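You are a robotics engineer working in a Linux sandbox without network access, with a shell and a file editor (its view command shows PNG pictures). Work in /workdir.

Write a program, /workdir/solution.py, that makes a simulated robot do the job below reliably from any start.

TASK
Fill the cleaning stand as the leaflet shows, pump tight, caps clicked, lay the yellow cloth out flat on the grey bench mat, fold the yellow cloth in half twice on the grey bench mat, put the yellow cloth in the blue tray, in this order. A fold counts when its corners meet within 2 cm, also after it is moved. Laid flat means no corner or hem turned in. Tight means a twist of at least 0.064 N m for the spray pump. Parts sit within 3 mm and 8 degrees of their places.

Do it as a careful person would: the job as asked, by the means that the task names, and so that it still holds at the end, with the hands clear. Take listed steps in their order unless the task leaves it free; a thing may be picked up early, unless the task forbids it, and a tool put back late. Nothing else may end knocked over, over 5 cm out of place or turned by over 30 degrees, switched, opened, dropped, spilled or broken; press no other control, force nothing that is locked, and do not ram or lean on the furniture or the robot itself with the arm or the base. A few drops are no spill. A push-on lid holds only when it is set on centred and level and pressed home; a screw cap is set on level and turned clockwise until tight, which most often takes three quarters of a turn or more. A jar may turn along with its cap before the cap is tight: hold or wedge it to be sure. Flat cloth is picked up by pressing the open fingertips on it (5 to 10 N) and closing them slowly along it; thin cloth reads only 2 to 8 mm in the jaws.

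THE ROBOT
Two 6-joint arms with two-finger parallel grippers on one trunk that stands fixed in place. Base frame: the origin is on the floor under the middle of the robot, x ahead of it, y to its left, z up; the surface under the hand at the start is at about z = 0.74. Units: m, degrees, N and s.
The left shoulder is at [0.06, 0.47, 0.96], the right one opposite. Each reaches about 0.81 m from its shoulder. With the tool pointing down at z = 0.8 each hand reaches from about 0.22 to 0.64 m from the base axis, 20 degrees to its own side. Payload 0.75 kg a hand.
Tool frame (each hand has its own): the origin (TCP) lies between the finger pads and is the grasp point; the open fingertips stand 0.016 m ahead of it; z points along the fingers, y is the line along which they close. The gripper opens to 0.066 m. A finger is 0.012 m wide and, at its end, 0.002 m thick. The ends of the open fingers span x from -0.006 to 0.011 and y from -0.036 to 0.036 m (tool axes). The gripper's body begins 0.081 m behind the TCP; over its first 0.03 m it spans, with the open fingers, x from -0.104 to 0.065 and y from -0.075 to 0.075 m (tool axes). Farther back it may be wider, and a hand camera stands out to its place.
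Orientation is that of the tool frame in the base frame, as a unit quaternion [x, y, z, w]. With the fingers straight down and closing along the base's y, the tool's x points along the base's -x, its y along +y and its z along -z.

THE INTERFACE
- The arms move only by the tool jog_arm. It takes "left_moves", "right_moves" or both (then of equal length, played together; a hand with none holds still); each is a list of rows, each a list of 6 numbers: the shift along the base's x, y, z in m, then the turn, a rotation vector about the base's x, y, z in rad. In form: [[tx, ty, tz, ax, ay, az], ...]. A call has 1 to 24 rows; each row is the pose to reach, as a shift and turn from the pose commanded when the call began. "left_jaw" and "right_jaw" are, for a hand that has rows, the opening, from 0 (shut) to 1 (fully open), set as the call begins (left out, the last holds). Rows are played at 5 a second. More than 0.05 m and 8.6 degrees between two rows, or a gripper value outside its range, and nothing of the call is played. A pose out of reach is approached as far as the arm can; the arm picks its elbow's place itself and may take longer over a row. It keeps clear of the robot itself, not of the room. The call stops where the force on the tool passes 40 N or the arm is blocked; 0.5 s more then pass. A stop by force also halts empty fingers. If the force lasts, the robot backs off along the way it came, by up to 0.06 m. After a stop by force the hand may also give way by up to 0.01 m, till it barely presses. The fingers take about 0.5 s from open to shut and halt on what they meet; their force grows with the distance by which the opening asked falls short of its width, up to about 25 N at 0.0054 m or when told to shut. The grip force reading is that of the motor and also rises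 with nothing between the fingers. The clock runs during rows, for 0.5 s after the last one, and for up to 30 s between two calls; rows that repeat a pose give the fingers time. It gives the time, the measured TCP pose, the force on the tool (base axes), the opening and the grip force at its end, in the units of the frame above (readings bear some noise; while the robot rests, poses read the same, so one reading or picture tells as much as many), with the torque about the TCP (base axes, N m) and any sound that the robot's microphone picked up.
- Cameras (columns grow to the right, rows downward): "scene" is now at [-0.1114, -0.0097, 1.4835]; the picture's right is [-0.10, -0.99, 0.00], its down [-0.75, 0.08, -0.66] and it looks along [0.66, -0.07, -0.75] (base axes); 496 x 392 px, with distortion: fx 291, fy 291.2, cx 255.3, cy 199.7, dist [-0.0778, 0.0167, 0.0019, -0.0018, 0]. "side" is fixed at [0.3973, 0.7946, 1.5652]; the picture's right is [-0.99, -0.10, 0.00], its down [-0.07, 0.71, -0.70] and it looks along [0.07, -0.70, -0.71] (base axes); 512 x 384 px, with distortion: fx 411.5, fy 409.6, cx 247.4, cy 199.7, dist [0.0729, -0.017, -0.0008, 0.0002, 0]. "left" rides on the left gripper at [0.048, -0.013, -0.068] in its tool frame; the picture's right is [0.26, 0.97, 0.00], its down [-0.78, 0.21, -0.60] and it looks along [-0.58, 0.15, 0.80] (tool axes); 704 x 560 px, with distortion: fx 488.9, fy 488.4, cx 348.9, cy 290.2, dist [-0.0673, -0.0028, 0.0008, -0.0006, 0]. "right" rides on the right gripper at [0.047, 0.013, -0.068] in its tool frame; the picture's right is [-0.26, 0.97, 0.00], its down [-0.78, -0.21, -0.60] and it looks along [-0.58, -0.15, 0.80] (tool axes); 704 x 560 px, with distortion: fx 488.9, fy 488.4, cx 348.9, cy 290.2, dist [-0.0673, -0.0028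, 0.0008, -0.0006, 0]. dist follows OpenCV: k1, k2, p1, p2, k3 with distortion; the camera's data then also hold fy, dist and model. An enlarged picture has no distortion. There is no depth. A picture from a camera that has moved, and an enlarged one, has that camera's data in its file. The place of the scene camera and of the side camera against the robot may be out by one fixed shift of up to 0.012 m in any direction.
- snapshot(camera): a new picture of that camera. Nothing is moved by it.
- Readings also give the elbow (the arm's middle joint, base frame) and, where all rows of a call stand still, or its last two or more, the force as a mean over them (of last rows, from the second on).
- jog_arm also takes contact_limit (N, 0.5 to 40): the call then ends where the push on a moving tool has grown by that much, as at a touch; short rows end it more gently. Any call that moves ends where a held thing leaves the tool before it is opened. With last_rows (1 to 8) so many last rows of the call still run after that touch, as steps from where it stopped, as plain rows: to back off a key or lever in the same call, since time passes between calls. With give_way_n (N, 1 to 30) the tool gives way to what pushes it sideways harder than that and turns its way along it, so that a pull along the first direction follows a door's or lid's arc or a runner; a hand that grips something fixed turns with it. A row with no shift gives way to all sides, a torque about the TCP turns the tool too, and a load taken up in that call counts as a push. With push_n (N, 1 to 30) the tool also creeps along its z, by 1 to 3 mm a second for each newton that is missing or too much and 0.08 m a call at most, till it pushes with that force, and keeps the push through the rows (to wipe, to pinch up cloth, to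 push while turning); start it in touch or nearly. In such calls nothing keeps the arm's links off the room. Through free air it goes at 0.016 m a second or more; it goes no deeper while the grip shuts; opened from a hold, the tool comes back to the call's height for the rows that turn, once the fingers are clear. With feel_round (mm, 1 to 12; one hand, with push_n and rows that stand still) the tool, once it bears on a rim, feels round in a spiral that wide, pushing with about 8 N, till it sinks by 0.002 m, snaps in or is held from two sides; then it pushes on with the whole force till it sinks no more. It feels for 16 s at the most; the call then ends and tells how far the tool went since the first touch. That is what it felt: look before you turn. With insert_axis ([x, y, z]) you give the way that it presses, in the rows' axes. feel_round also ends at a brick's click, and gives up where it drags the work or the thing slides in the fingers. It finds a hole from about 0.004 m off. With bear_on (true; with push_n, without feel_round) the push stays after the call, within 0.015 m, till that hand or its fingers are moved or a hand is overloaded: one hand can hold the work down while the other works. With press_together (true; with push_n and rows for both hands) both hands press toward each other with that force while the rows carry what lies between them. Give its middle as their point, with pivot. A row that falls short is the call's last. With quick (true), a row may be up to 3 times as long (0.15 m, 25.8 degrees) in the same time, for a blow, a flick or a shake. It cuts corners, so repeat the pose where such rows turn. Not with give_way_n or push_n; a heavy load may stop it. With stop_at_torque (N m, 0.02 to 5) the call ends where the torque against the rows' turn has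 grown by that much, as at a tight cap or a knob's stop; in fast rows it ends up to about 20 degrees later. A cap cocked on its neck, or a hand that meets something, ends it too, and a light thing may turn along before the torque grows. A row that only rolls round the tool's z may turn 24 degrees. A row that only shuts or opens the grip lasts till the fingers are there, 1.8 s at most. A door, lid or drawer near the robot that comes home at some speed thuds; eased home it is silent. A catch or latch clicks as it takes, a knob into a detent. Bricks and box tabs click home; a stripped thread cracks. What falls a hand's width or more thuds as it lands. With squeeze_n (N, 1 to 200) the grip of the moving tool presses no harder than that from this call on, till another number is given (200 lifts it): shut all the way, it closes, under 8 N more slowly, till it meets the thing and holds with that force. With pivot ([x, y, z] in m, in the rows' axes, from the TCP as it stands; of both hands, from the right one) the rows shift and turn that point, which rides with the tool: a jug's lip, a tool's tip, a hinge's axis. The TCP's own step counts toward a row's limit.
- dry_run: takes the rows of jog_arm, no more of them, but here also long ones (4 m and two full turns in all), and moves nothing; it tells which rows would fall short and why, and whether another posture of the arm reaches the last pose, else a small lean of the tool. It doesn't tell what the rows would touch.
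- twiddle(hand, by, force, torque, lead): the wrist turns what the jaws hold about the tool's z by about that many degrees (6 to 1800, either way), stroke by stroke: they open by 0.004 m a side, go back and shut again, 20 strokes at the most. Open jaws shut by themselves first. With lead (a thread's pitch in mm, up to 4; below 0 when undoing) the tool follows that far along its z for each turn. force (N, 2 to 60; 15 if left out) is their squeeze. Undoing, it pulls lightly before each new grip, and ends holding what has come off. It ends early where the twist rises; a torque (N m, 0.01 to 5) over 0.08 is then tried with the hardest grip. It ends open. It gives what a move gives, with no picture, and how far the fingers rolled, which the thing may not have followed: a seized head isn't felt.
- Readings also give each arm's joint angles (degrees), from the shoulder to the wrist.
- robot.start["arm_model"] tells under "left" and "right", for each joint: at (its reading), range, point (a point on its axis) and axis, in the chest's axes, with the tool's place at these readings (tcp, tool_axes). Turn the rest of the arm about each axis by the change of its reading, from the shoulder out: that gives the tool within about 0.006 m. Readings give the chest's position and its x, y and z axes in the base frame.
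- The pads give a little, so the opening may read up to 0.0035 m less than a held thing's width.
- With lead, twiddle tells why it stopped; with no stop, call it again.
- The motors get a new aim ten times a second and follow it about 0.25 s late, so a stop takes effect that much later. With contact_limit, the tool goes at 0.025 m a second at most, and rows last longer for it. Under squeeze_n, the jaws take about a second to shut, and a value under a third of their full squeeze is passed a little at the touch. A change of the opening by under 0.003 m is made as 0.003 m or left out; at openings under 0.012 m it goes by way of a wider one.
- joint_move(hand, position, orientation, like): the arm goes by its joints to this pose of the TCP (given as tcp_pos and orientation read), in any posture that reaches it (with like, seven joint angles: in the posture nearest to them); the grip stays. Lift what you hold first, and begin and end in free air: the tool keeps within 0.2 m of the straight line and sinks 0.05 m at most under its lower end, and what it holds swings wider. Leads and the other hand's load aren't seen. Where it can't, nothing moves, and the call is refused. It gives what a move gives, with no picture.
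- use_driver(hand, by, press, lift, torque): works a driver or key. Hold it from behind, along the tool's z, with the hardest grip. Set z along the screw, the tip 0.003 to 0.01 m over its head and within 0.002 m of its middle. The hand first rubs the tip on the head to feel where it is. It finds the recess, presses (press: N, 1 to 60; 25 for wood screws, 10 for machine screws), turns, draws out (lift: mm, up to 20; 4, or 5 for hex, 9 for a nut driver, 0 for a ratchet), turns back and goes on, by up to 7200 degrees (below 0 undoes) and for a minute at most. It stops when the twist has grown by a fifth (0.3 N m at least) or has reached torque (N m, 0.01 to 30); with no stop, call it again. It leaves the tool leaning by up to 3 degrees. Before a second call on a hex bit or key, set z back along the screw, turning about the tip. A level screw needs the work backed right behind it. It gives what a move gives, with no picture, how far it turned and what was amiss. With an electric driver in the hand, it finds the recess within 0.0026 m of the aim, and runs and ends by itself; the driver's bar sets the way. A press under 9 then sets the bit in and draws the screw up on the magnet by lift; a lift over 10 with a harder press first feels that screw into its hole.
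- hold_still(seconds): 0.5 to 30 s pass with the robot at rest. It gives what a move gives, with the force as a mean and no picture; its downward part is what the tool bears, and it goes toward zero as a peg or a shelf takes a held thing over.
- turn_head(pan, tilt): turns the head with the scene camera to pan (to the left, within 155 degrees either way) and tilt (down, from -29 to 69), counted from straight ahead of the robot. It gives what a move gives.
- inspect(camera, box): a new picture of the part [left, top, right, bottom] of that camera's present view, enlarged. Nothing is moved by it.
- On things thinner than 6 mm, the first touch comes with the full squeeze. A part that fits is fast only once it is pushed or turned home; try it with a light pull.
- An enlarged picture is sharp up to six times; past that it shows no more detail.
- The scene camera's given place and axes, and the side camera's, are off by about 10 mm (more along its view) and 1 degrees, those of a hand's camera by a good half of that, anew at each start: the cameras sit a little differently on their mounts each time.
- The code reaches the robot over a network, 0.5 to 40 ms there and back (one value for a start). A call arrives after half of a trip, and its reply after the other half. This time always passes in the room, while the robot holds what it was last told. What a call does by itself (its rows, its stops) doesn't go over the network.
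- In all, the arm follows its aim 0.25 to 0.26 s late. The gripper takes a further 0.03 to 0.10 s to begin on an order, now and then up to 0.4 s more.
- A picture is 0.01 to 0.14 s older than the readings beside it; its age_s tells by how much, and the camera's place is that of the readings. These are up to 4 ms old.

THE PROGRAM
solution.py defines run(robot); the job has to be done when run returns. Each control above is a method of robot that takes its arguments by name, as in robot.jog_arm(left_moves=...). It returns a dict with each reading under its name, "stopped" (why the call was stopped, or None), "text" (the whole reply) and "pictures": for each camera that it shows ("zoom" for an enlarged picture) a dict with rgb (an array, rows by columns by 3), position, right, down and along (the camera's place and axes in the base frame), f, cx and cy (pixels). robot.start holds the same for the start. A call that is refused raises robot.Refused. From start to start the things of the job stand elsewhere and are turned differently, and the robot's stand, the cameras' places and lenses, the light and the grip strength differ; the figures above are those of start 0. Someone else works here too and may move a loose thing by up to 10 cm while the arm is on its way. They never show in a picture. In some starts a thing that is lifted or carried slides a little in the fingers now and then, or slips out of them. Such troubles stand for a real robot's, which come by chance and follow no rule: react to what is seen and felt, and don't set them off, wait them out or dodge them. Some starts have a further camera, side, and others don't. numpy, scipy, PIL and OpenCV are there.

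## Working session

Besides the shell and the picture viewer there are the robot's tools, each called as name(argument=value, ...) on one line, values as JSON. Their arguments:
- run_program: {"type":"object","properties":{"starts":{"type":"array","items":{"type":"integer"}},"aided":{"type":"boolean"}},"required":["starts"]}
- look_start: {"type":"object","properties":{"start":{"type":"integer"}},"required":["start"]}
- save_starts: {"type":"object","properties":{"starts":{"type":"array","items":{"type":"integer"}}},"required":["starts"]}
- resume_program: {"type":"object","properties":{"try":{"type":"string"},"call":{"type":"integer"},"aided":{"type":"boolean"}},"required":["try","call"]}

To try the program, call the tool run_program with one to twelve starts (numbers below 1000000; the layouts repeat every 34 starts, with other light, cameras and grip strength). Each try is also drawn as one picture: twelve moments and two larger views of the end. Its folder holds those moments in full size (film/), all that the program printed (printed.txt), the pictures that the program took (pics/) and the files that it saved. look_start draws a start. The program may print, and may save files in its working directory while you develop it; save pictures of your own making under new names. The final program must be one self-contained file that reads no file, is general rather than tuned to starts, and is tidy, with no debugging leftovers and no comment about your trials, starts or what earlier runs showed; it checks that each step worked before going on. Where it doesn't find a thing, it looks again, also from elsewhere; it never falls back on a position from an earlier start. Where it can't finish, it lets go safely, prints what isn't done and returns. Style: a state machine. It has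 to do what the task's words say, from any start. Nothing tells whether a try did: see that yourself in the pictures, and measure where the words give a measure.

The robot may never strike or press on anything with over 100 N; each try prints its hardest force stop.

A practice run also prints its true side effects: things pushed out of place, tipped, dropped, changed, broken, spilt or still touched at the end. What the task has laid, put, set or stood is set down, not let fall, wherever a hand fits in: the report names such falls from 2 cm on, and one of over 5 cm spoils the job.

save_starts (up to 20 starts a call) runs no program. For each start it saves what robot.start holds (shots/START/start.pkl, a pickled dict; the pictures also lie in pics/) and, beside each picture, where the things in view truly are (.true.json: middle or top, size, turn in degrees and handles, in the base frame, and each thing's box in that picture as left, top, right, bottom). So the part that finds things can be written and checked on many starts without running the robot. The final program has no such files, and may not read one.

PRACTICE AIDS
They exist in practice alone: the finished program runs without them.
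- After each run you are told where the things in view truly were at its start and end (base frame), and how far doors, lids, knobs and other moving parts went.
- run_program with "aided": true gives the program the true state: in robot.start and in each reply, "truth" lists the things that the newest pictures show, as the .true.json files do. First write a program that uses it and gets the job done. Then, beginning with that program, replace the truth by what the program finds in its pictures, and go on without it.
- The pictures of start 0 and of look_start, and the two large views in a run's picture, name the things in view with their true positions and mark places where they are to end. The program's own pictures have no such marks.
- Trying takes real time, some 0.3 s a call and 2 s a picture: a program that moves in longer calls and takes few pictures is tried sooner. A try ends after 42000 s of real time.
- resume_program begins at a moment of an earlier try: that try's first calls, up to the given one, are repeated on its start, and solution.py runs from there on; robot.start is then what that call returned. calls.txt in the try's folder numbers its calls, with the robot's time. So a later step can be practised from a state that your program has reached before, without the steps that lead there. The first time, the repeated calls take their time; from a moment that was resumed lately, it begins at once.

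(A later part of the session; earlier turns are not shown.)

```bash
cd /workdir/dev; cat > replay.py <<'E'
"""a robot that gives back the replies of a logged run, in order"""
from dv import *
class Replay:
    class Refused(Exception): pass
    def __init__(s,name):
        s.dir='/workdir/runs/'+name; s.L=read_log(s.dir); s.n=0; s.start=s.reply(0)
    def reply(s,n):
        e=dict(s.L[n][1]); e['pictures']={}
        for c,p in e['pics'].items():
            p=dict(p); im=cv2.imread(s.dir+'/img/%04d.png'%n) if n else np.zeros((560,704,3) if c in HANDS else (392,496,3),np.uint8)
            p['rgb']=np.ascontiguousarray(im[...,::-1]); e['pictures'][c]=p
        return e
    def __getattr__(s,name):
        def f(**k):
            s.n+=1; assert s.L[s.n][0]==name,(s.n,s.L[s.n][0],name); return s.reply(s.n)
        return f
E
cat > t_r8.py <<'E'
from replay import *
import sys
r=Replay(sys.argv[1]); c=Cell(r); b=Bench(c)
for h in HANDS: c.anchor(h,PARKED[h])
loc=b.locate; V={}
def locate(n,views): V['v']=views; return loc(n,views)
b.locate=locate
try: b.survey()
except Trouble as t: print(t)
views=V['v']; print(b.things.keys()); cells=CELLS[b.mat]; print(cells.min(0),cells.max(0))
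T={t['name']:t for n,e in r.L for t in e.get('truth',[])}; print(T['blue tray'] if 'blue tray' in T else T.keys())
shape,rest=FIXTURES['tray']; al=b.open_cells('tray')
for s,p in likely_poses(rest,views,al,3): print(s,p.p,bearing(p.R[:,0])/DEG)
col,e,th=search(shape,rest,views,al,b.others()); print(col,e,th.pose.p)
ims=[]
for v in sharpest(views,th.point(0.01),5):
    im=bgr(v); dots(im,v,th); ims.append(im)
cv2.imwrite('/workdir/out/a.png',mont(ims,3,500))
E
python3 t_r8.py 012_start8
```

```text
the tray is not in sight
dict_keys(['leaflet', 'stand', 'block'])
[ 0.22 -0.56  0.74] [0.76 0.33 0.74]
{'name': 'blue tray', 'centre': [0.395, -0.432, 0.751], 'size': [0.21, 0.21, 0.022], 'yaw': -90.0, 'tilt': 0, 'foot_top_z': [0.74, 0.762]}
0.71987605 [ 0.4  -0.42  0.74] -5.0
0.3799406 [ 0.43 -0.47  0.74] 40.0
0.35515812 [ 0.37 -0.46  0.74] 40.0
0.71987605 0.32978723404255317 [ 0.4  -0.43  0.74]
```

View /workdir/out/a.png

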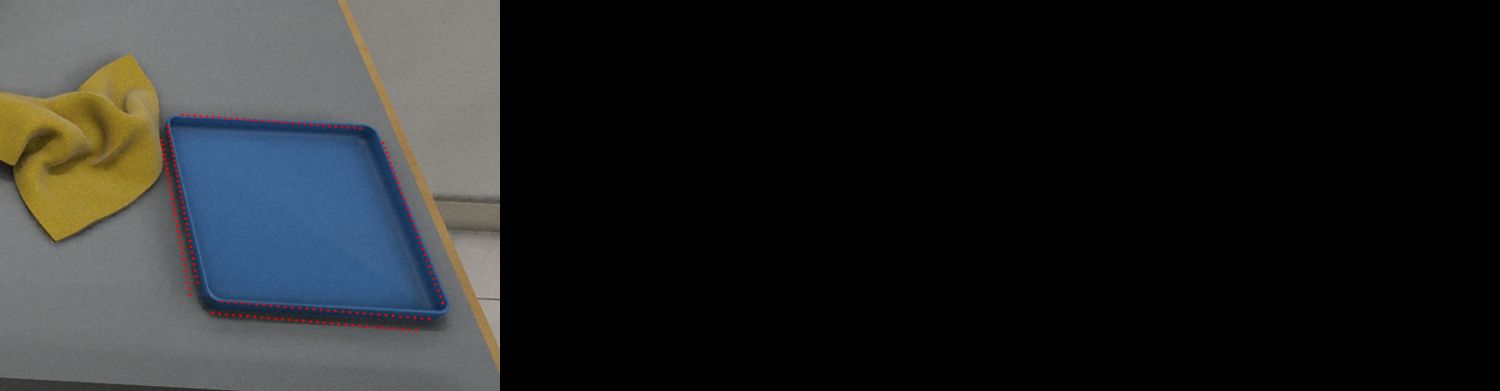

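```bash
cd /workdir; grep -E "turn|VARIANT|STROKE|<" runs/012_start71/notes.txt | cut -c1-260 | head -60; cat runs/012_start71/printed.txt | head -20
```

```text
[74 118s] VARIANT press,wedge,squeeze,torque 3 6 12 0.12
[74 118s] STROKE 328 lean 7.016709298534876e-15
[79 130s]   turn begin q5 -160 lag 0.19 Tz 0.05 F [18.1 -8.5 -2.4] pump 167.0 bottle -96.0 rel -97.0 z [0.765, 0.853] 0.745 tilt 0 err [ 0.44 -1.61  1.19]
[82 133s]   turn braced q5 -160 lag 0.04 Tz -0.02 F [14.8 -2.7 -0.7] pump 167.0 bottle -95.0 rel -98.0 z [0.765, 0.855] 0.745 tilt 4 err [-2.15 -5.57  0.12]
[84 137s]   turn 0 q5 -49 lag 0.38 Tz 0.05 F [7.1 0.7 0.2] pump 60.0 bottle -94.0 rel 154.0 z [0.764, 0.854] 0.745 tilt 4 err [-1.78 -5.42  0.55]
[86 140s]   turn 14 q5 63 lag 0.67 Tz 0.09 F [-0.7  6.4  0.2] pump -49.0 bottle -93.0 rel 44.0 z [0.764, 0.854] 0.745 tilt 5 err [-3.07 -5.46  1.13]
[88 143s]   turn 28 q5 159 lag 0.56 Tz 0.1 F [20.  -5.9  1.1] pump -140.0 bottle -93.0 rel -47.0 z [0.763, 0.853] 0.745 tilt 5 err [-3.34 -6.23  1.32]
[96 159s]   turn braced q5 -160 lag -0.35 Tz -0.09 F [12.  -0.9  0.4] pump -142.0 bottle -94.0 rel -48.0 z [0.762, 0.852] 0.745 tilt 4 err [ 1.39 -7.83  5.8 ]
[98 163s]   turn 0 q5 -49 lag 0.30 Tz 0.09 F [-10.8   7.2   0.4] pump 107.0 bottle -93.0 rel -160.0 z [0.762, 0.852] 0.745 tilt 5 err [-1.04 -8.72  6.28]
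[100 166s]   turn 14 q5 63 lag 0.31 Tz 0.0 F [-2.2  6.7 -0.7] pump -7.0 bottle -92.0 rel 85.0 z [0.761, 0.851] 0.745 tilt 5 err [ 0.67 -6.07  6.49]
[102 171s]   turn 28 q5 159 lag 0.48 Tz 0.03 F [17.5 -3.8  0.7] pump -103.0 bottle -90.0 rel -13.0 z [0.76, 0.85] 0.745 tilt 6 err [ 0.54 -8.33  6.75]
[110 188s]   turn braced q5 -160 lag -0.19 Tz -0.04 F [-6.8  9.4  4.5] pump -96.0 bottle -80.0 rel -16.0 z [0.76, 0.849] 0.745 tilt 3 err [ 0.46 -4.3  -1.18]
[112 192s]   turn 0 q5 -49 lag 0.86 Tz 0.15 F [-6.9  6.9  8.5] pump 179.0 bottle -101.0 rel -80.0 z [0.759, 0.849] 0.745 tilt 3 err [-1.03 -7.02 -1.32]
[113 195s]   < jog_arm stopped in row 7 (left hand): the torque grew by the amount asked; the commanded pose is now the measured one | stopped in row 7 (left hand): the torque grew by the amount asked; the commanded pose is now the measured one
[114 195s]   turn 14 q5 -1 lag 0.00 Tz -0.11 F [ 3.2 -1.3  3.5] pump 171.0 bottle -104.0 rel -85.0 z [0.759, 0.849] 0.744 tilt 4 err [-5.37  0.14 -0.78]
```

```bash
cd /workdir; for s in 25 33 10 68 53 90; do echo == $s; grep -E "turn|VARIANT|STROKE|mounted spray pump" runs/012_start$s/notes.txt | cut -c1-200 | head -12; done; cat runs/012_start71/calls.txt | sed -n '60,110p' | cut -c1-150
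```

```text
== 25
[67 109s]   mounted spray pump 0.7315436241610739 [ 0.   -0.4  -0.18] 0.3425716047128657
[67 109s] VARIANT press,wedge,squeeze,torque 6 4 15 0.1
[67 109s] STROKE 112 lean 6.000000000000001
[71 114s]   turn begin q5 -52 lag -0.12 Tz 0.02 F [ 3.9 -3.1  3.9] pump 53.0 bottle -56.0 rel 109.0 z [0.765, 0.853] 0.745 tilt 0 err [ 1.72 -0.94  0.81]
[74 116s]   turn braced q5 -52 lag -0.49 Tz -0.06 F [-9.  10.7  3. ] pump 57.0 bottle -54.0 rel 111.0 z [0.765, 0.854] 0.745 tilt 3 err [-0.8  -2.33 -4.73]
[76 118s]   turn 0 q5 -40 lag 0.00 Tz -0.01 F [-17.7  14.4  -2.6] pump 49.0 bottle -54.0 rel 103.0 z [0.767, 0.856] 0.746 tilt 4 err [-2.52 -3.73 -2.71]
[81 121s]   mounted spray pump 0.7892976588628763 [ 0.75  0.53 -1.18] 0.24108501883301187
== 33
[72 117s]   mounted spray pump 0.7993311036789298 [-0.58 -0.56 -0.86] 0.3564836911550056
[72 117s] VARIANT press,wedge,squeeze,torque 6 4 15 0.1
[72 117s] STROKE 336 lean 7.016709298534876e-15
[76 123s]   turn begin q5 -162 lag 0.03 Tz 0.06 F [ 1.2 -1.1  5. ] pump 38.0 bottle -148.0 rel -174.0 z [0.765, 0.853] 0.745 tilt 0 err [-0.19 -0.59 -1.47]
[79 126s]   turn braced q5 -163 lag -0.05 Tz -0.06 F [6.7 2.5 9. ] pump 39.0 bottle -148.0 rel -173.0 z [0.765, 0.854] 0.745 tilt 3 err [-1.71 -2.5  -4.59]
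[81 128s]   turn 0 q5 -125 lag 0.00 Tz -0.07 F [ 7.7 -1.2  3.4] pump 10.0 bottle -155.0 rel 165.0 z [0.765, 0.855] 0.744 tilt 4 err [-2.28 -1.05 -4.83]
[86 132s]   mounted spray pump 0.8489932885906041 [-0.2   0.47  0.05] 0.5147938647174529
== 10
[55 80s]   mounted spray pump 0.7372013651877133 [-0.05 -0.29  0.41] 0.40592005151321764
[55 80s] VARIANT press,wedge,squeeze,torque 10 3 20 0.08
[55 80s] STROKE 184 lean 7.016709298534876e-15
[59 85s]   turn begin q5 -87 lag 0.52 Tz 0.05 F [ 3.  -2.6  3.6] pump 69.0 bottle 102.0 rel -33.0 z [0.765, 0.853] 0.745 tilt 0 err [-1.07 -0.26 -2.63]
[62 88s]   turn braced q5 -87 lag -0.09 Tz -0.05 F [1.9 2.2 7.9] pump 69.0 bottle 102.0 rel -33.0 z [0.765, 0.854] 0.745 tilt 2 err [-2.26 -2.35 -5.46]
[64 92s]   turn 0 q5 -19 lag 0.00 Tz -0.03 F [ 2.1 -1.1  1.3] pump 2.0 bottle 87.0 rel -85.0 z [0.765, 0.853] 0.745 tilt 1 err [-2.24 -1.98 -6.67]
[69 95s]   mounted spray pump 0.841726618705036 [ 0.63 -0.23 -1.41] 0.7952056719468351
== 68
[54 72s]   mounted spray pump 0.6912751677852349 [-0.14  0.64  1.81] 2.3276140055191528
[54 72s] VARIANT press,wedge,squeeze,torque 14 0 15 0.1
[54 72s] STROKE 296 lean 7.016709298534876e-15
[59 85s]   turn begin q5 -143 lag 0.07 Tz -0.01 F [25.5 -7.3 -3. ] pump -130.0 bottle 12.0 rel -142.0 z [0.767, 0.857] 0.745 tilt 0 err [-0.07  0.19 -1.43]
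[62 88s]   turn braced q5 -143 lag 0.16 Tz -0.01 F [12.7 -2.8  1. ] pump -130.0 bottle 12.0 rel -142.0 z [0.767, 0.857] 0.745 tilt 0 err [-1.    0.94 -1.14]
[64 91s]   turn 0 q5 -32 lag 0.37 Tz 0.06 F [-19.2   5.2  -3.2] pump 119.0 bottle 10.0 rel 109.0 z [0.771, 0.861] 0.745 tilt 0 err [-0.18  2.34  2.32]
[66 94s]   turn 14 q5 80 lag 0.41 Tz 0.0 F [ 3.7 -0.5  1.6] pump 7.0 bottle 10.0 rel -3.0 z [0.771, 0.86] 0.745 tilt 0 err [0.09 1.55 1.91]
[68 97s]   turn 28 q5 144 lag 0.46 Tz 0.04 F [ 4.4 -1.4 -0.7] pump -57.0 bottle 8.0 rel -65.0 z [0.766, 0.855] 0.745 tilt 0 err [-2.21  2.05 -2.91]
[76 111s]   turn braced q5 -144 lag 0.02 Tz 0.0 F [15.8 -3.5  2.5] pump -57.0 bottle 7.0 rel -64.0 z [0.765, 0.853] 0.745 tilt 1 err [-1.61  0.08 -1.08]
[78 114s]   turn 0 q5 -32 lag 0.22 Tz 0.0 F [ 0.9 -0.3  0.9] pump -170.0 bottle -103.0 rel -67.0 z [0.767, 0.856] 0.747 tilt 1 err [-1.55  0.39  1.61]
[80 118s]   turn 14 q5 80 lag 0.47 Tz 0.01 F [12.  -2.9  1.2] pump 78.0 bottle 145.0 rel -67.0 z [0.766, 0.855] 0.746 tilt 2 err [-1.28  0.72  1.03]
[82 120s]   turn 28 q5 144 lag 0.31 Tz 0.05 F [-5.5  2.8 -1.2] pump 14.0 bottle 82.0 rel -68.0 z [0.765, 0.854] 0.745 tilt 2 err [-1.69  0.52 -0.67]
== 53
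[65 92s]   mounted spray pump 0.7671232876712328 [ 0.18 -0.28 -1.08] 1.0267484000163387
[65 92s] VARIANT press,wedge,squeeze,torque 6 4 15 0.1
[65 92s] STROKE 328 lean 7.016709298534876e-15
[69 98s]   turn begin q5 -158 lag 0.03 Tz 0.02 F [19.7 -9.3 -2.5] pump 57.0 bottle -115.0 rel 172.0 z [0.765, 0.853] 0.745 tilt 0 err [0.28 0.34 1.87]
[72 100s]   turn braced q5 -158 lag -0.32 Tz 0.02 F [10.1  0.8  0.5] pump 57.0 bottle -115.0 rel 172.0 z [0.765, 0.853] 0.745 tilt 1 err [-1.21 -1.95  1.42]
[74 106s]   turn 0 q5 -47 lag 0.65 Tz 0.06 F [-4.6  6.  -1.1] pump -53.0 bottle -120.0 rel 67.0 z [0.765, 0.855] 0.745 tilt 6 err [-3.39 -5.12  2.54]
[76 109s]   turn 14 q5 65 lag 0.47 Tz 0.05 F [-10.1   7.3  -3.7] pump -167.0 bottle -129.0 rel -38.0 z [0.767, 0.857] 0.748 tilt 5 err [-2.67 -7.86  4.83]
[78 112s]   turn 28 q5 161 lag 0.34 Tz 0.01 F [14.7 -4.   0.4] pump 99.0 bottle -128.0 rel -133.0 z [0.764, 0.854] 0.746 tilt 4 err [-4.38 -5.44  2.03]
[86 128s]   turn braced q5 -158 lag -0.39 Tz 0.01 F [-5.6  7.9  6.9] pump 98.0 bottle -128.0 rel -134.0 z [0.762, 0.851] 0.745 tilt 1 err [-1.52 -1.01 -4.53]
[88 133s]   turn 0 q5 -52 lag 0.00 Tz 0.02 F [ 0.6 -0.2  0.7] pump -11.0 bottle 145.0 rel -156.0 z [0.762, 0.852] 0.745 tilt 4 err [-0.57 -2.94 -3.56]
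[93 137s]   mounted spray pump 0.8445945945945946 [ 1.01  0.08 -4.44] 0.6313550346545598
== 90
[54 76s]   mounted spray pump 0.875 [ 0.7   0.08 -0.27] 0.9406709438462584
[54 76s] VARIANT press,wedge,squeeze,torque 10 3 20 0.08
[54 76s] STROKE 200 lean 7.016709298534876e-15
[59 86s]   turn begin q5 -96 lag -0.21 Tz 0.03 F [ 5.9 -3.9  4.9] pump -126.0 bottle -13.0 rel -113.0 z [0.765, 0.853] 0.745 tilt 0 err [ 0.16  2.34 -4.82]
[62 88s]   turn braced q5 -97 lag -0.12 Tz 0.0 F [-11.4  11.4   7.6] pump -126.0 bottle -14.0 rel -112.0 z [0.765, 0.854] 0.745 tilt 2 err [-0.96  0.16 -6.16]
[64 92s]   turn 0 q5 -48 lag 0.00 Tz -0.05 F [2.  0.  0.6] pump -177.0 bottle -13.0 rel -164.0 z [0.765, 0.854] 0.745 tilt 3 err [-1.19 -1.34 -6.26]
[69 96s]   mounted spray pump 0.8817567567567568 [ 0.98  0.29 -1.9 ] 0.6089941805350914
60 99.8 s snapshot
61 101.6 s jog_arm
62 101.6 s snapshot
63 103.2 s jog_arm
64 104.9 s jog_arm
65 106.0 s jog_arm
66 110.0 s jog_arm
67 110.0 s snapshot
68 110.0 s inspect
69 111.9 s jog_arm
70 114.6 s jog_arm
71 116.2 s jog_arm
72 117.7 s jog_arm
73 117.7 s snapshot
74 117.7 s inspect
75 123.7 s jog_arm
76 128.6 s jog_arm
77 128.6 s snapshot
78 130.2 s jog_arm
79 130.2 s inspect
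80 131.9 s jog_arm
81 132.8 s jog_arm
82 132.8 s inspect
83 136.6 s jog_arm
84 136.6 s inspect
85 140.3 s jog_arm
86 140.3 s inspect
87 143.3 s jog_arm
88 143.3 s inspect
89 144.0 s jog_arm
90 145.3 s jog_arm
91 150.7 s jog_arm
92 155.0 s jog_arm
93 156.2 s jog_arm
94 158.1 s jog_arm
95 159.0 s jog_arm
96 159.0 s inspect
97 163.0 s jog_arm
98 163.0 s inspect
99 166.4 s jog_arm
100 166.4 s inspect
101 171.4 s jog_arm
102 171.4 s inspect
103 172.3 s jog_arm
104 174.1 s jog_arm
105 179.6 s jog_arm
106 183.9 s jog_arm
107 185.0 s jog_arm
108 187.0 s jog_arm
109 187.9 s jog_arm
110 187.9 s inspect
```

```bash
cd /workdir; cat dev/e_cloth.py dev/e3.py dev/t_out.py; ls out | head -50; ls runs | grep -E "^00[78]"
```

```text
exec(open('/workdir/dev/e_common.py').read())
import os
S=int(os.getcwd().split('start')[-1])
TIP=np.array([0.0035,0,0.016])
def tip_floor(R,w):
    pts=np.array([[x,y,16.2] for x in (-1.5,9) for y in (-w*500,w*500)])*MM
    return (pts@R.T)[:,2].min()
def ok(h,P,bend=20):
    q=inverse(h,P); return q[2]>bend*DEG and abs(q[5])<165*DEG and q[4]<120*DEG
def pinch_pose(h,pt,close,w):
    best=None
    for skew in np.array([0,10,-10,20,-20,30,-30,40,-40])*DEG:
        yaw=bearing(close)+np.pi/2+skew
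        if heading(yaw)@(pt-SHOULDER[h])<0: yaw+=np.pi
        for tilt in np.arange(0,42,2)*DEG:
            R=tool_down(yaw,tilt); p=pt-R@TIP; p[2]=TABLE-tip_floor(R,w)
            if ok(h,Pose(p,R)):
                cost=tilt+1.5*abs(skew)
                if best is None or cost<best[0]: best=(cost,Pose(p,R),tilt/DEG,skew/DEG)
                break
    if best: note('pinch',h,pt*100,'tilt,skew',best[2:])
def held_at(h,tip,R):
    ax=np.cross(unit(at_height(tip-SHOULDER[h],0)),UP)
    for t in np.arange(0,100,1)*DEG:
        R2=turn(ax*t)@R; P=Pose(tip-R2@TIP,R2)
        if ok(h,P,24): return P
    raise Trouble('reach %s %s'%(h,tip))
def upright(R): return turn_between(R[:,2],-UP)@R
def carry(c,tips,Rs,step=0.03):
    """tips: {hand: list of waypoints}; Rs: {hand: list of untilted R}"""
    n=len(next(iter(tips.values()))); paths={h:[] for h in tips}
    cur={h:(c.arms[h].pose.world(TIP),upright(c.arms[h].pose.R)) for h in tips}
    for k in range(n):
        m=int(np.ceil(max(max(length(tips[h][k]-cur[h][0])/step,length(rotvec_of(Rs[h][k]@cur[h][1].T))/(7*DEG)) for h in tips)))or 1
        for h in tips:
            a,b=Pose(*cur[h]),Pose(tips[h][k],Rs[h][k])
            for s in np.arange(1,m+1)/m:
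                x=a.toward(b,s); paths[h].append(held_at(h,x.p,x.R))
            cur[h]=(b.p,b.R)
    c.follow(paths)
def jaws(c,J,rows=1): c.play({h:[c.arms[h].aim]*rows for h in J},J)
def pinch(c,P,w=0.045,depth=0.002):
    c.move_both({h:p.shifted([0,0,0.12]) for h,p in P.items()},0.045,{h:w for h in P})
    c.move_both({h:p.shifted([0,0,0.025]) for h,p in P.items()})
    c.move_both({h:p.shifted([0,0,-depth]) for h,p in P.items()},0.012)
    for h in P: rep(c,h,'down')
    jaws(c,{h:w*0.5 for h in P}); jaws(c,{h:0 for h in P},2)
    c.move_both({h:p.shifted([0,0,0.03]) for h,p in P.items()},0.015)
    note('widths',[c.arms[h].width for h in P])
    return all(c.arms[h].width>0.001 for h in P)
def release(c,H,w=0.025):
    jaws(c,{h:w for h in H},2)
    c.move_both({h:c.arms[h].pose.shifted([0,0,0.05]) for h in H},0.025)
    c.move_both({h:held_at(h,c.arms[h].pose.world(TIP)+[0,0,0.1],upright(c.arms[h].pose.R)) for h in H},0.045)
    c.move_both({h:PARK[h] for h in H},0.047)
def look(c,tag,ctr,r=0.22):
    c.shot('scene',c.box_around('scene',ctr,r)); t=TAP.truth['yellow cloth']; C=np.array(t['own_corners'])
    note('LOOK',tag,t['lies_open'],'top',t['top_z'],C.ravel()*100); return C,np.array(t['centre'])
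def resume_cell(robot,run):
    import harness
    L=harness.read_log(run); 
    robot.start['pictures']=dict({k:dict(v,rgb=np.zeros((560,704,3),np.uint8) if k in HANDS else np.zeros((392,496,3),np.uint8)) for k,v in L[0][1]['pics'].items()})
    for n,e in L:
        for t in e.get('truth',[]):
            if t['name'] not in robot.truth: robot.truth[t['name']]=t
    c=Cell(robot); c.calibration.values=pickle.load(open(run+'/cal.pkl','rb')); pickle.dump(c.calibration.values,open('cal.pkl','wb'))
    for h in HANDS: c.anchor(h,PARK[h].shifted([0,0,0.01]))
    c.shot('scene'); return c
exec(open('/workdir/dev/e_cloth.py').read())
def exp(robot):
    c,st=quick_cal(robot); T=robot.truth
    tx,ty=T['blue tray']['centre'][:2]; xn=tx-0.175; yc=ty+0.285; mid=np.array([xn+0.15,yc,0.74])
    c.move_both(PARK); c.call('turn_head',pan=float(np.degrees(bearing(mid+[0.11,0,0]))),tilt=50); c.shot('scene')
    C,ctr=look(c,'begin',mid)
    def spots(C,ctr):
        along=unit(at_height(C[2]-C[3],0)); inw=np.cross(UP,along); inw*=np.sign(inw@(ctr-C[3]))
        return along,inw,C[3]+along*0.018+inw*0.015,C[2]-along*0.018+inw*0.015
    along,inw,a,b=spots(C,ctr)
    PL=pinch_pose('left',a,inw,0.045)
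    if PL is None:
        pinch(c,{'right':pinch_pose('right',a,inw,0.045)}); R=upright(c.arms['right'].pose.R)
        carry(c,{'right':[np.array([a[0],a[1]+0.1,0.78]),np.array([xn+0.03,ty+0.38,0.75])]},{'right':[R,rot_z(-0.4)@R]}); release(c,['right'])
        C,ctr=look(c,'moved',mid); along,inw,a,b=spots(C,ctr); PL=pinch_pose('left',a,inw,0.045)
    good=pinch(c,{'left':PL,'right':pinch_pose('right',b,inw,0.045)}); look(c,'pinched',mid)
    rot=rot_z(wrap(-np.pi/2-bearing(along))); Rs={h:rot@upright(c.arms[h].pose.R) for h in HANDS}
    def both(*pts,step=0.03): carry(c,{h:[np.array([x,yc+s*sp/2,0.74+z]) for x,z,sp in pts] for h,s in zip(HANDS,(1,-1))},{h:[Rs[h]]*len(pts) for h in HANDS},step)
    both((xn+0.14,0.22,0.23),(xn+0.17,0.34,0.25)); jaws(c,{h:0 for h in HANDS},3); look(c,'hang',np.array([xn+0.17,yc,0.93]),0.24)
    for h in HANDS: rep(c,h,'hang')
    both((xn+0.32,0.33,0.258)); both((xn+0.32,0.30,0.258),(xn+0.02,0.02,0.258),(xn+0.015,0.01,0.258),step=0.025)
    look(c,'down',mid); release(c,HANDS); C,ctr=look(c,'laid',mid)
import sys,glob
from dv import *
def show(v,T,tag,size=380):
    o=Outline(v); im=bgr(v); draw(im,v,o.points,(255,0,255),True)
    for c in o.corners:
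        p=tuple(v.project(c.place).astype(int)); cv2.circle(im,p,5,(0,0,255),1); cv2.putText(im,'%.1f'%c.quality,(p[0]+6,p[1]-4),0,0.5,(0,0,255),2)
    if T:
        for k,c in enumerate(T['own_corners']): cv2.drawMarker(im,tuple(v.project(np.array(c)).astype(int)),(255,0,0),cv2.MARKER_TILTED_CROSS,9,2)
    px=v.project(o.points); lo=np.maximum(px.min(0)-35,0).astype(int); hi=(px.max(0)+35).astype(int); im=im[lo[1]:hi[1],lo[0]:hi[0]]
    k=size/max(im.shape[:2]); im=cv2.resize(im,None,fx=k,fy=k,interpolation=cv2.INTER_AREA); out=np.zeros((size*3//4,size,3),np.uint8); im=im[:size*3//4]; out[:im.shape[0],:im.shape[1]]=im
    cv2.putText(out,'%s %.2f %s'%(tag,o.area/0.09,T and T['lies_open']),(3,14),0,0.45,(255,255,255),1); return out
def sheet(ims,cols,f='../out/m.png'):
    ims=ims+[ims[0]*0]*(-len(ims)%cols); cv2.imwrite(f,np.vstack([np.hstack(ims[i:i+cols]) for i in range(0,len(ims),cols)]))
if __name__=='__main__':
    ims=[]
    for d in sorted(glob.glob('../runs/009*')):
        if d.endswith('start4'): continue
        R=Run(d.split('/')[-1]); ims.append(show(masked(R,24),R.T[24]['yellow cloth'],d[-7:]))
    for r,ns in (('008_start13',(43,)),('008_start18',(37,55)),('008_start15',(43,)),('008_start17',(43,)),('008_start9',(43,)),('008_start19',(43,))):
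        R=Run(r)
        for n in ns:
            try: ims.append(show(masked(R,n),R.T[n]['yellow cloth'],r))
            except Exception as e: print(r,n,e)
    sheet(ims,4)
a.png
b.png
cal1.pkl
cal2.pkl
cal7.pkl
fing.pkl
m.png
m1.png
m2.png
pa.txt
pb.txt
sol_src.py
top.txt
007_start0
007_start18
007_start21
007_start4
007_start7
008_start13
008_start15
008_start17
008_start18
008_start19
008_start25
008_start27
008_start9
```

```bash
cd /workdir/dev; python3 t_out.py; python3 -c "
import cv2; print(cv2.imread('/workdir/out/m.png').shape)"; grep -h -E "LOOK|pinch|widths" ../runs/008_start13/notes.txt ../runs/008_start18/notes.txt | cut -c1-200
```

```text
(1140, 1520, 3)
[25 29s] LOOK begin 0.33 top 0.794 [ 54.1   1.2  74.3  56.5  -9.5  74.3  57.4 -21.8  78.3  42.   -2.9  74.3]
[25 29s] pinch left [44.3  -3.35 74.3 ] tilt,skew (np.float64(12.0), np.float64(0.0))
[25 29s] pinch right [ 57.43 -19.46  78.3 ] tilt,skew (np.float64(0.0), np.float64(0.0))
[31 44s] widths [0.0047, 0.0029]
[32 44s] LOOK pinched 0.29 top 0.796 [ 54.1   1.2  74.3  56.5  -9.5  74.3  58.3 -20.7  77.5  43.3  -2.4  75.7]
[35 48s] LOOK hang 0.17 top 1.093 [ 46.1   4.4  83.8  46.8 -23.9  85.5  44.2 -23.9 108.4  43.9   4.1 106.4]
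[38 55s] LOOK down 0.85 top 0.767 [ 53.7   5.4  74.3  51.9 -24.2  74.3  28.8 -24.   75.4  27.2   4.3  74.3]
[43 62s] LOOK laid 0.87 top 0.775 [ 53.8   5.4  74.3  52.  -24.2  74.3  27.9 -25.4  74.7  25.5   3.7  74.3]
[25 30s] LOOK begin 0.37 top 0.789 [ 39.6 -11.5  74.3  46.5 -19.1  74.3  56.1 -28.7  76.6  30.5 -24.8  74.3]
[25 30s] pinch right [ 32.51 -23.59  74.3 ] tilt,skew (np.float64(0.0), np.float64(0.0))
[31 43s] widths [0.0037]
[37 52s] LOOK moved 0.52 top 0.781 [ 39.7 -11.   74.3  45.7 -19.2  74.3  31.9 -32.1  74.3  23.9  -4.1  74.3]
[37 52s] pinch left [25.84 -5.42 74.3 ] tilt,skew (np.float64(0.0), np.float64(0.0))
[37 52s] pinch right [ 32.85 -29.96  74.3 ] tilt,skew (np.float64(0.0), np.float64(0.0))
[43 67s] widths [0.0053, 0.0046]
[44 67s] LOOK pinched 0.46 top 0.797 [ 39.7 -11.   74.3  45.4 -19.5  74.3  33.5 -31.6  76.8  25.2  -3.4  76.9]
[47 72s] LOOK hang 0.1 top 1.106 [ 38.3   1.9  86.8  41.  -26.2  82.2  39.6 -28.8 107.8  39.6   0.  107.3]
[50 78s] LOOK down 0.81 top 0.792 [ 43.6  -2.1  79.2  49.9 -26.9  74.3  24.2 -29.3  75.4  23.5  -0.1  75.4]
[55 86s] LOOK laid 0.89 top 0.793 [ 43.4  -2.   79.3  49.9 -26.9  74.3  20.9 -29.9  74.3  21.9  -0.9  74.3]
```

View /workdir/out/m.png

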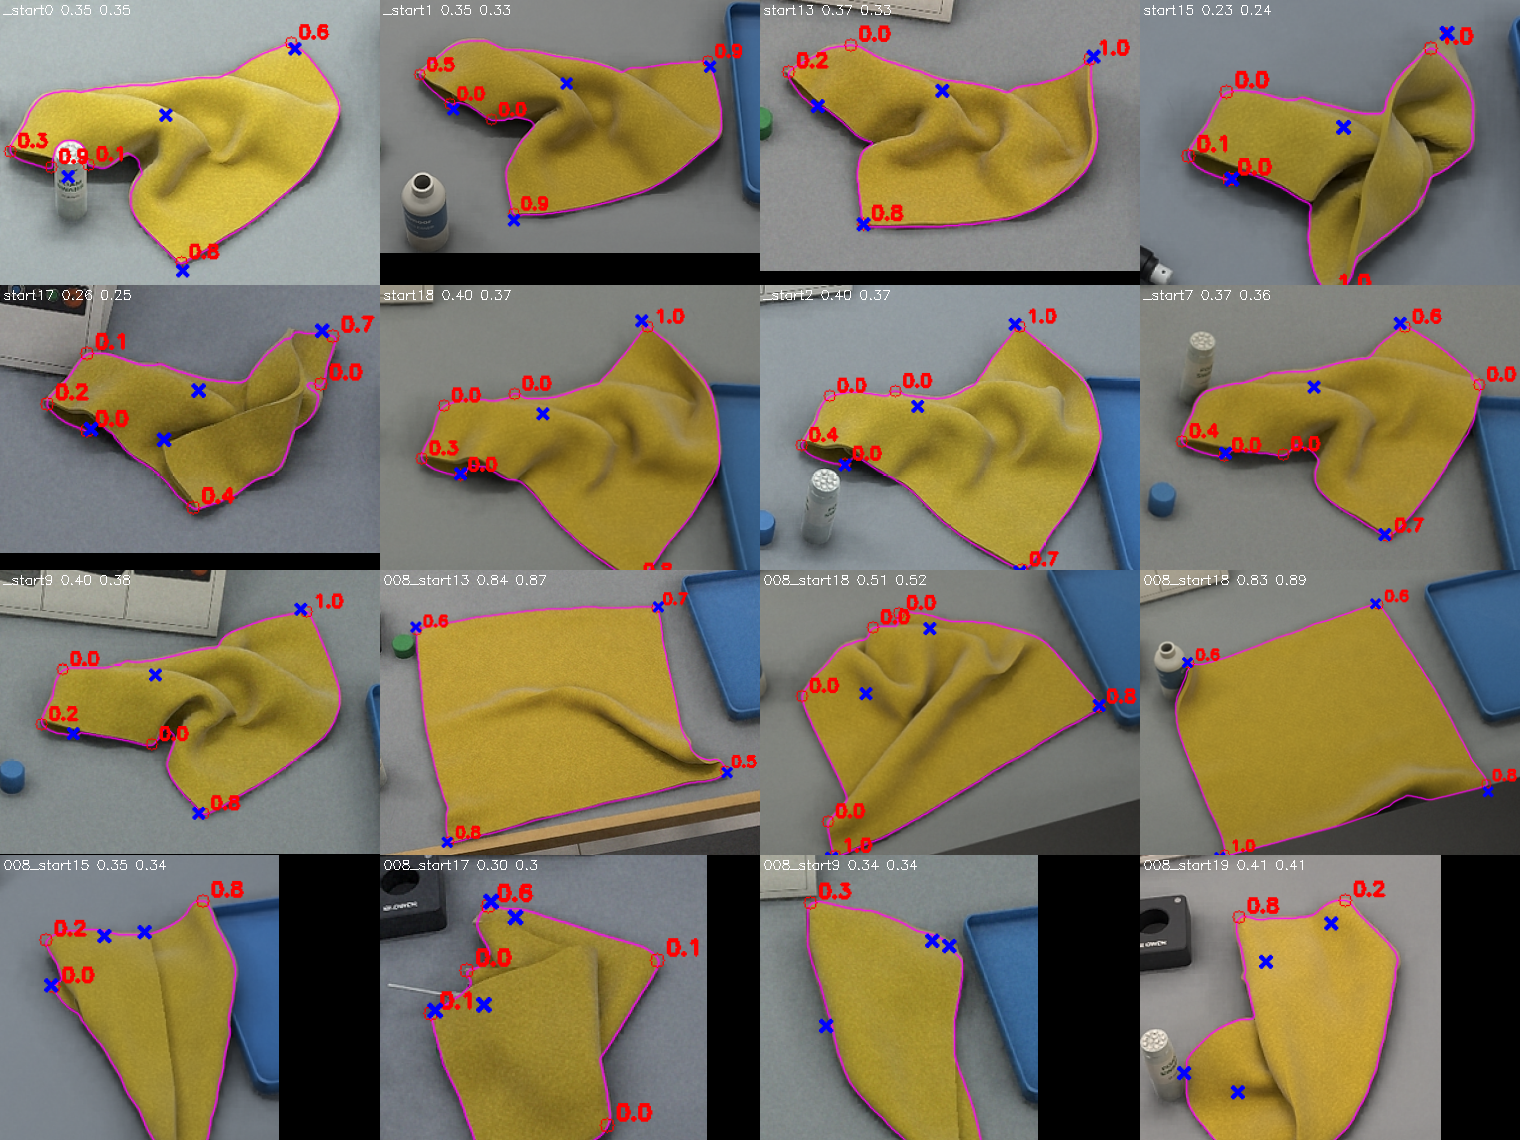

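```bash
cd /workdir; for s in 9 13 15 17 18 19 25 27; do echo == $s; grep -h -E "pinch |down p|widths|LOOK (begin|moved|pinched)" runs/008_start$s/notes.txt | sed 's/np.float64//g' | cut -c1-210; done
```

```text
== 9
[25 30s] LOOK begin 0.38 top 0.79 [ 49.   -1.8  74.3  56.4  -9.4  74.3  64.5 -23.6  75.6  41.  -12.4  74.3]
[25 30s] pinch left [ 43.27 -11.82  74.3 ] tilt,skew ((36.0), (0.0))
[25 30s] pinch right [ 63.52 -21.47  75.6 ] tilt,skew ((16.0), (0.0))
[28 37s] down p [ 427.27 -115.68  771.92] err [ 0.5  -0.3  15.53] [-0.38 -0.51  0.02] lag [ 0.01  2.03 -2.94  0.19 -0.37 -0.13] F [ 0.7 -1.3  4.1] w 0.045
[28 37s] down p [ 633.11 -214.01  762.66] err [-1.15  0.25  6.61] [ 0.21  0.31 -0.22] lag [ 0.05  0.52 -0.33 -0.11 -1.15  0.46] F [1.  0.9 3.9] w 0.045
[31 44s] widths [0.0, 0.0036]
[32 44s] LOOK pinched 0.36 top 0.789 [ 49.   -1.8  74.3  56.5  -9.4  74.3  65.1 -22.6  76.9  40.9 -13.2  74.3]
== 13
[25 29s] LOOK begin 0.33 top 0.794 [ 54.1   1.2  74.3  56.5  -9.5  74.3  57.4 -21.8  78.3  42.   -2.9  74.3]
[25 29s] pinch left [44.3  -3.35 74.3 ] tilt,skew ((12.0), (0.0))
[25 29s] pinch right [ 57.43 -19.46  78.3 ] tilt,skew ((0.0), (0.0))
[28 35s] down p [444.3  -35.75 758.89] err [ 1.24 -2.19  3.17] [-0.62  0.1  -0.23] lag [ 0.2  -0.41 -0.14  0.1  -0.71 -0.11] F [-11.3  15.8   6.6] w 0.045
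[28 35s] down p [ 578.94 -196.57  760.31] err [2.47 0.72 6.11] [-0.02 -0.83  0.22] lag [ 0.14  0.4  -1.03  0.07 -0.21  0.11] F [-20.8 -11.9   9. ] w 0.0454
[31 44s] widths [0.0047, 0.0029]
[32 44s] LOOK pinched 0.29 top 0.796 [ 54.1   1.2  74.3  56.5  -9.5  74.3  58.3 -20.7  77.5  43.3  -2.4  75.7]
== 15
[25 29s] LOOK begin 0.24 top 0.818 [ 39.8  -6.   74.3  44.8 -14.3  74.3  53.4 -22.8  75.4  30.3 -11.8  75.2]
[25 29s] pinch left [ 32.57 -11.22  75.2 ] tilt,skew ((18.0), (0.0))
[25 29s] pinch right [ 52.42 -20.67  75.4 ] tilt,skew ((0.0), (0.0))
[28 37s] down p [ 325.09 -113.61  759.55] err [ 0.85 -2.11  3.37] [-0.66  0.12  0.58] lag [ 0.26 -0.28 -0.34 -0.15 -0.57  0.03] F [-7.9 22.6  7.5] w 0.0449
[28 37s] down p [ 525.32 -207.59  755.44] err [-2.03  0.63  1.24] [ 0.15  0.26 -0.11] lag [ 0.16  0.17 -0.36  0.2  -0.44  0.  ] F [-4.9 -4.4 10. ] w 0.0454
[31 45s] widths [0.0, 0.0045]
[32 45s] LOOK pinched 0.24 top 0.8 [ 39.8  -6.   74.3  44.8 -14.3  74.3  53.  -21.   77.8  30.8 -10.6  74.3]
== 17
[25 30s] LOOK begin 0.25 top 0.814 [ 51.2  -3.   74.3  55.5 -11.8  74.3  62.6 -22.8  74.4  48.2  -8.4  76.6]
[25 30s] pinch left [50.53 -8.61 76.6 ] tilt,skew ((34.0), (0.0))
[25 30s] pinch right [ 62.39 -20.47  74.4 ] tilt,skew ((29.999999999999996), (0.0))
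[28 37s] down p [503.43 -84.54 787.91] err [ 2.37 -2.7  31.45] [-1.02 -0.59  0.38] lag [ 0.08  2.92 -1.87 -0.47 -1.77  0.16] F [ 0.1 -0.1  7.3] w 0.0452
[28 37s] down p [ 623.2  -198.96  770.41] err [ 2.83  2.2  13.88] [ 0.92 -1.29 -0.1 ] lag [ 0.22  1.83 -2.62 -0.13  0.54 -0.3 ] F [ 1.7 -0.6  4.6] w 0.0449
[31 44s] widths [0.0043, 0.0]
[32 44s] LOOK pinched 0.25 top 0.8 [ 51.4  -2.8  74.3  55.7 -12.   74.3  63.1 -21.9  74.3  48.9  -8.1  76.6]
== 18
[25 30s] LOOK begin 0.37 top 0.789 [ 39.6 -11.5  74.3  46.5 -19.1  74.3  56.1 -28.7  76.6  30.5 -24.8  74.3]
[25 30s] pinch right [ 32.51 -23.59  74.3 ] tilt,skew ((0.0), (0.0))
[28 35s] down p [ 329.88 -235.57  758.77] err [1.37 0.84 4.57] [ 0.18  0.1  -0.81] lag [ 0.08  0.67  0.53  0.13 -1.22  0.04] F [-2.2 -0.9 19.6] w 0.0453
[31 43s] widths [0.0037]
[37 52s] LOOK moved 0.52 top 0.781 [ 39.7 -11.   74.3  45.7 -19.2  74.3  31.9 -32.1  74.3  23.9  -4.1  74.3]
[37 52s] pinch left [25.84 -5.42 74.3 ] tilt,skew ((0.0), (0.0))
[37 52s] pinch right [ 32.85 -29.96  74.3 ] tilt,skew ((0.0), (0.0))
[40 58s] down p [258.52 -58.84 757.51] err [-0.81 -1.29  3.31] [-0.07  0.26  0.61] lag [ 0.08 -0.1  -0.49 -0.07 -0.96  0.13] F [-9.  25.9 10. ] w 0.045
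[40 58s] down p [ 331.52 -293.7   758.84] err [4.01 2.51 4.64] [ 0.4  -0.55 -0.19] lag [-0.02  0.73 -0.49  0.41 -0.78 -0.48] F [-9.  -6.4 19.7] w 0.0447
[43 67s] widths [0.0053, 0.0046]
[44 67s] LOOK pinched 0.46 top 0.797 [ 39.7 -11.   74.3  45.4 -19.5  74.3  33.5 -31.6  76.8  25.2  -3.4  76.9]
== 19
[25 28s] LOOK begin 0.25 top 0.817 [ 37.2  -5.2  74.3  43.5 -12.9  74.3  53.4 -21.4  74.3  34.1 -11.   75. ]
[25 28s] pinch left [ 36.4  -10.53  75.  ] tilt,skew ((20.0), (0.0))
[25 28s] pinch right [ 52.53 -19.23  74.3 ] tilt,skew ((0.0), (0.0))
[28 35s] down p [ 364.33 -105.3   762.21] err [ 2.29 -1.01  5.91] [-0.34 -0.45  0.36] lag [-0.37  0.06  0.39 -0.12 -0.71 -0.04] F [-2.   4.7  9.2] w 0.0448
[28 35s] down p [ 530.   -192.3   757.94] err [1.65 1.62 3.74] [ 0.3  -0.35 -0.31] lag [ 0.3   0.1  -0.73  0.26 -0.42  0.1 ] F [-15.  -10.7   8.9] w 0.0452
[31 39s] widths [0.0042, 0.0]
[32 39s] LOOK pinched 0.28 top 0.795 [ 37.3  -5.2  74.3  43.7 -13.   74.3  54.1 -19.4  74.3  36.  -12.2  76.3]
== 25
[25 29s] LOOK begin 0.25 top 0.799 [ 39.  -14.6  74.3  44.3 -23.   74.3  53.1 -30.9  74.7  29.6 -20.5  74.6]
[25 29s] pinch left [ 31.85 -19.86  74.6 ] tilt,skew ((38.0), (-29.999999999999996))
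[25 29s] pinch right [ 52.06 -28.8   74.7 ] tilt,skew ((0.0), (0.0))
[28 37s] down p [ 317.88 -215.22  827.03] err [  3.53 -22.38  70.72] [-6.41 -3.95 -2.44] lag [ 0.29  4.84 -1.01 -1.5   2.26 -1.92] F [  5.1 -18.2  22.7] w 0.0446
[28 37s] down p [ 525.59 -290.05  758.75] err [ 1.78 -0.64  4.55] [-0.   -0.41 -0.09] lag [ 0.31  0.41  0.22 -0.31 -0.51  0.28] F [ 1.7  0.3 13.1] w 0.0454
[31 40s] widths [0.0, 0.0019]
[32 40s] LOOK pinched 0.25 top 0.802 [ 39.  -14.6  74.3  44.4 -22.9  74.3  53.6 -29.   76.   29.6 -21.   74.5]
== 27
[25 29s] LOOK begin 0.25 top 0.819 [ 48.6  -1.   74.3  55.   -8.6  74.3  64.9 -16.1  74.8  43.3  -6.7  75.7]
[25 29s] pinch left [45.55 -6.04 75.7 ] tilt,skew ((22.0), (0.0))
[25 29s] pinch right [ 63.85 -14.01  74.8 ] tilt,skew ((40.0), (0.0))
[28 35s] down p [425.72   2.58 769.  ] err [-27.25  61.91  12.61] [2.69 3.13 1.31] lag [ -1.74  17.1  -32.8   -0.9   10.59   2.96] F [ 3.6 -5.4 -3.1] w 0.0449
[28 35s] down p [ 636.33 -133.79  781.95] err [ 4.82  3.24 25.76] [ 1.08 -1.6   0.29] lag [-0.02  2.7  -2.5  -0.2   0.11  0.3 ] F [7.2 5.9 2.5] w 0.0449
[31 39s] widths [0.0, 0.0]
[32 39s] LOOK pinched 0.26 top 0.808 [ 48.6  -1.   74.3  55.   -8.6  74.3  65.  -16.4  74.3  43.3  -6.7  75.8]
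```

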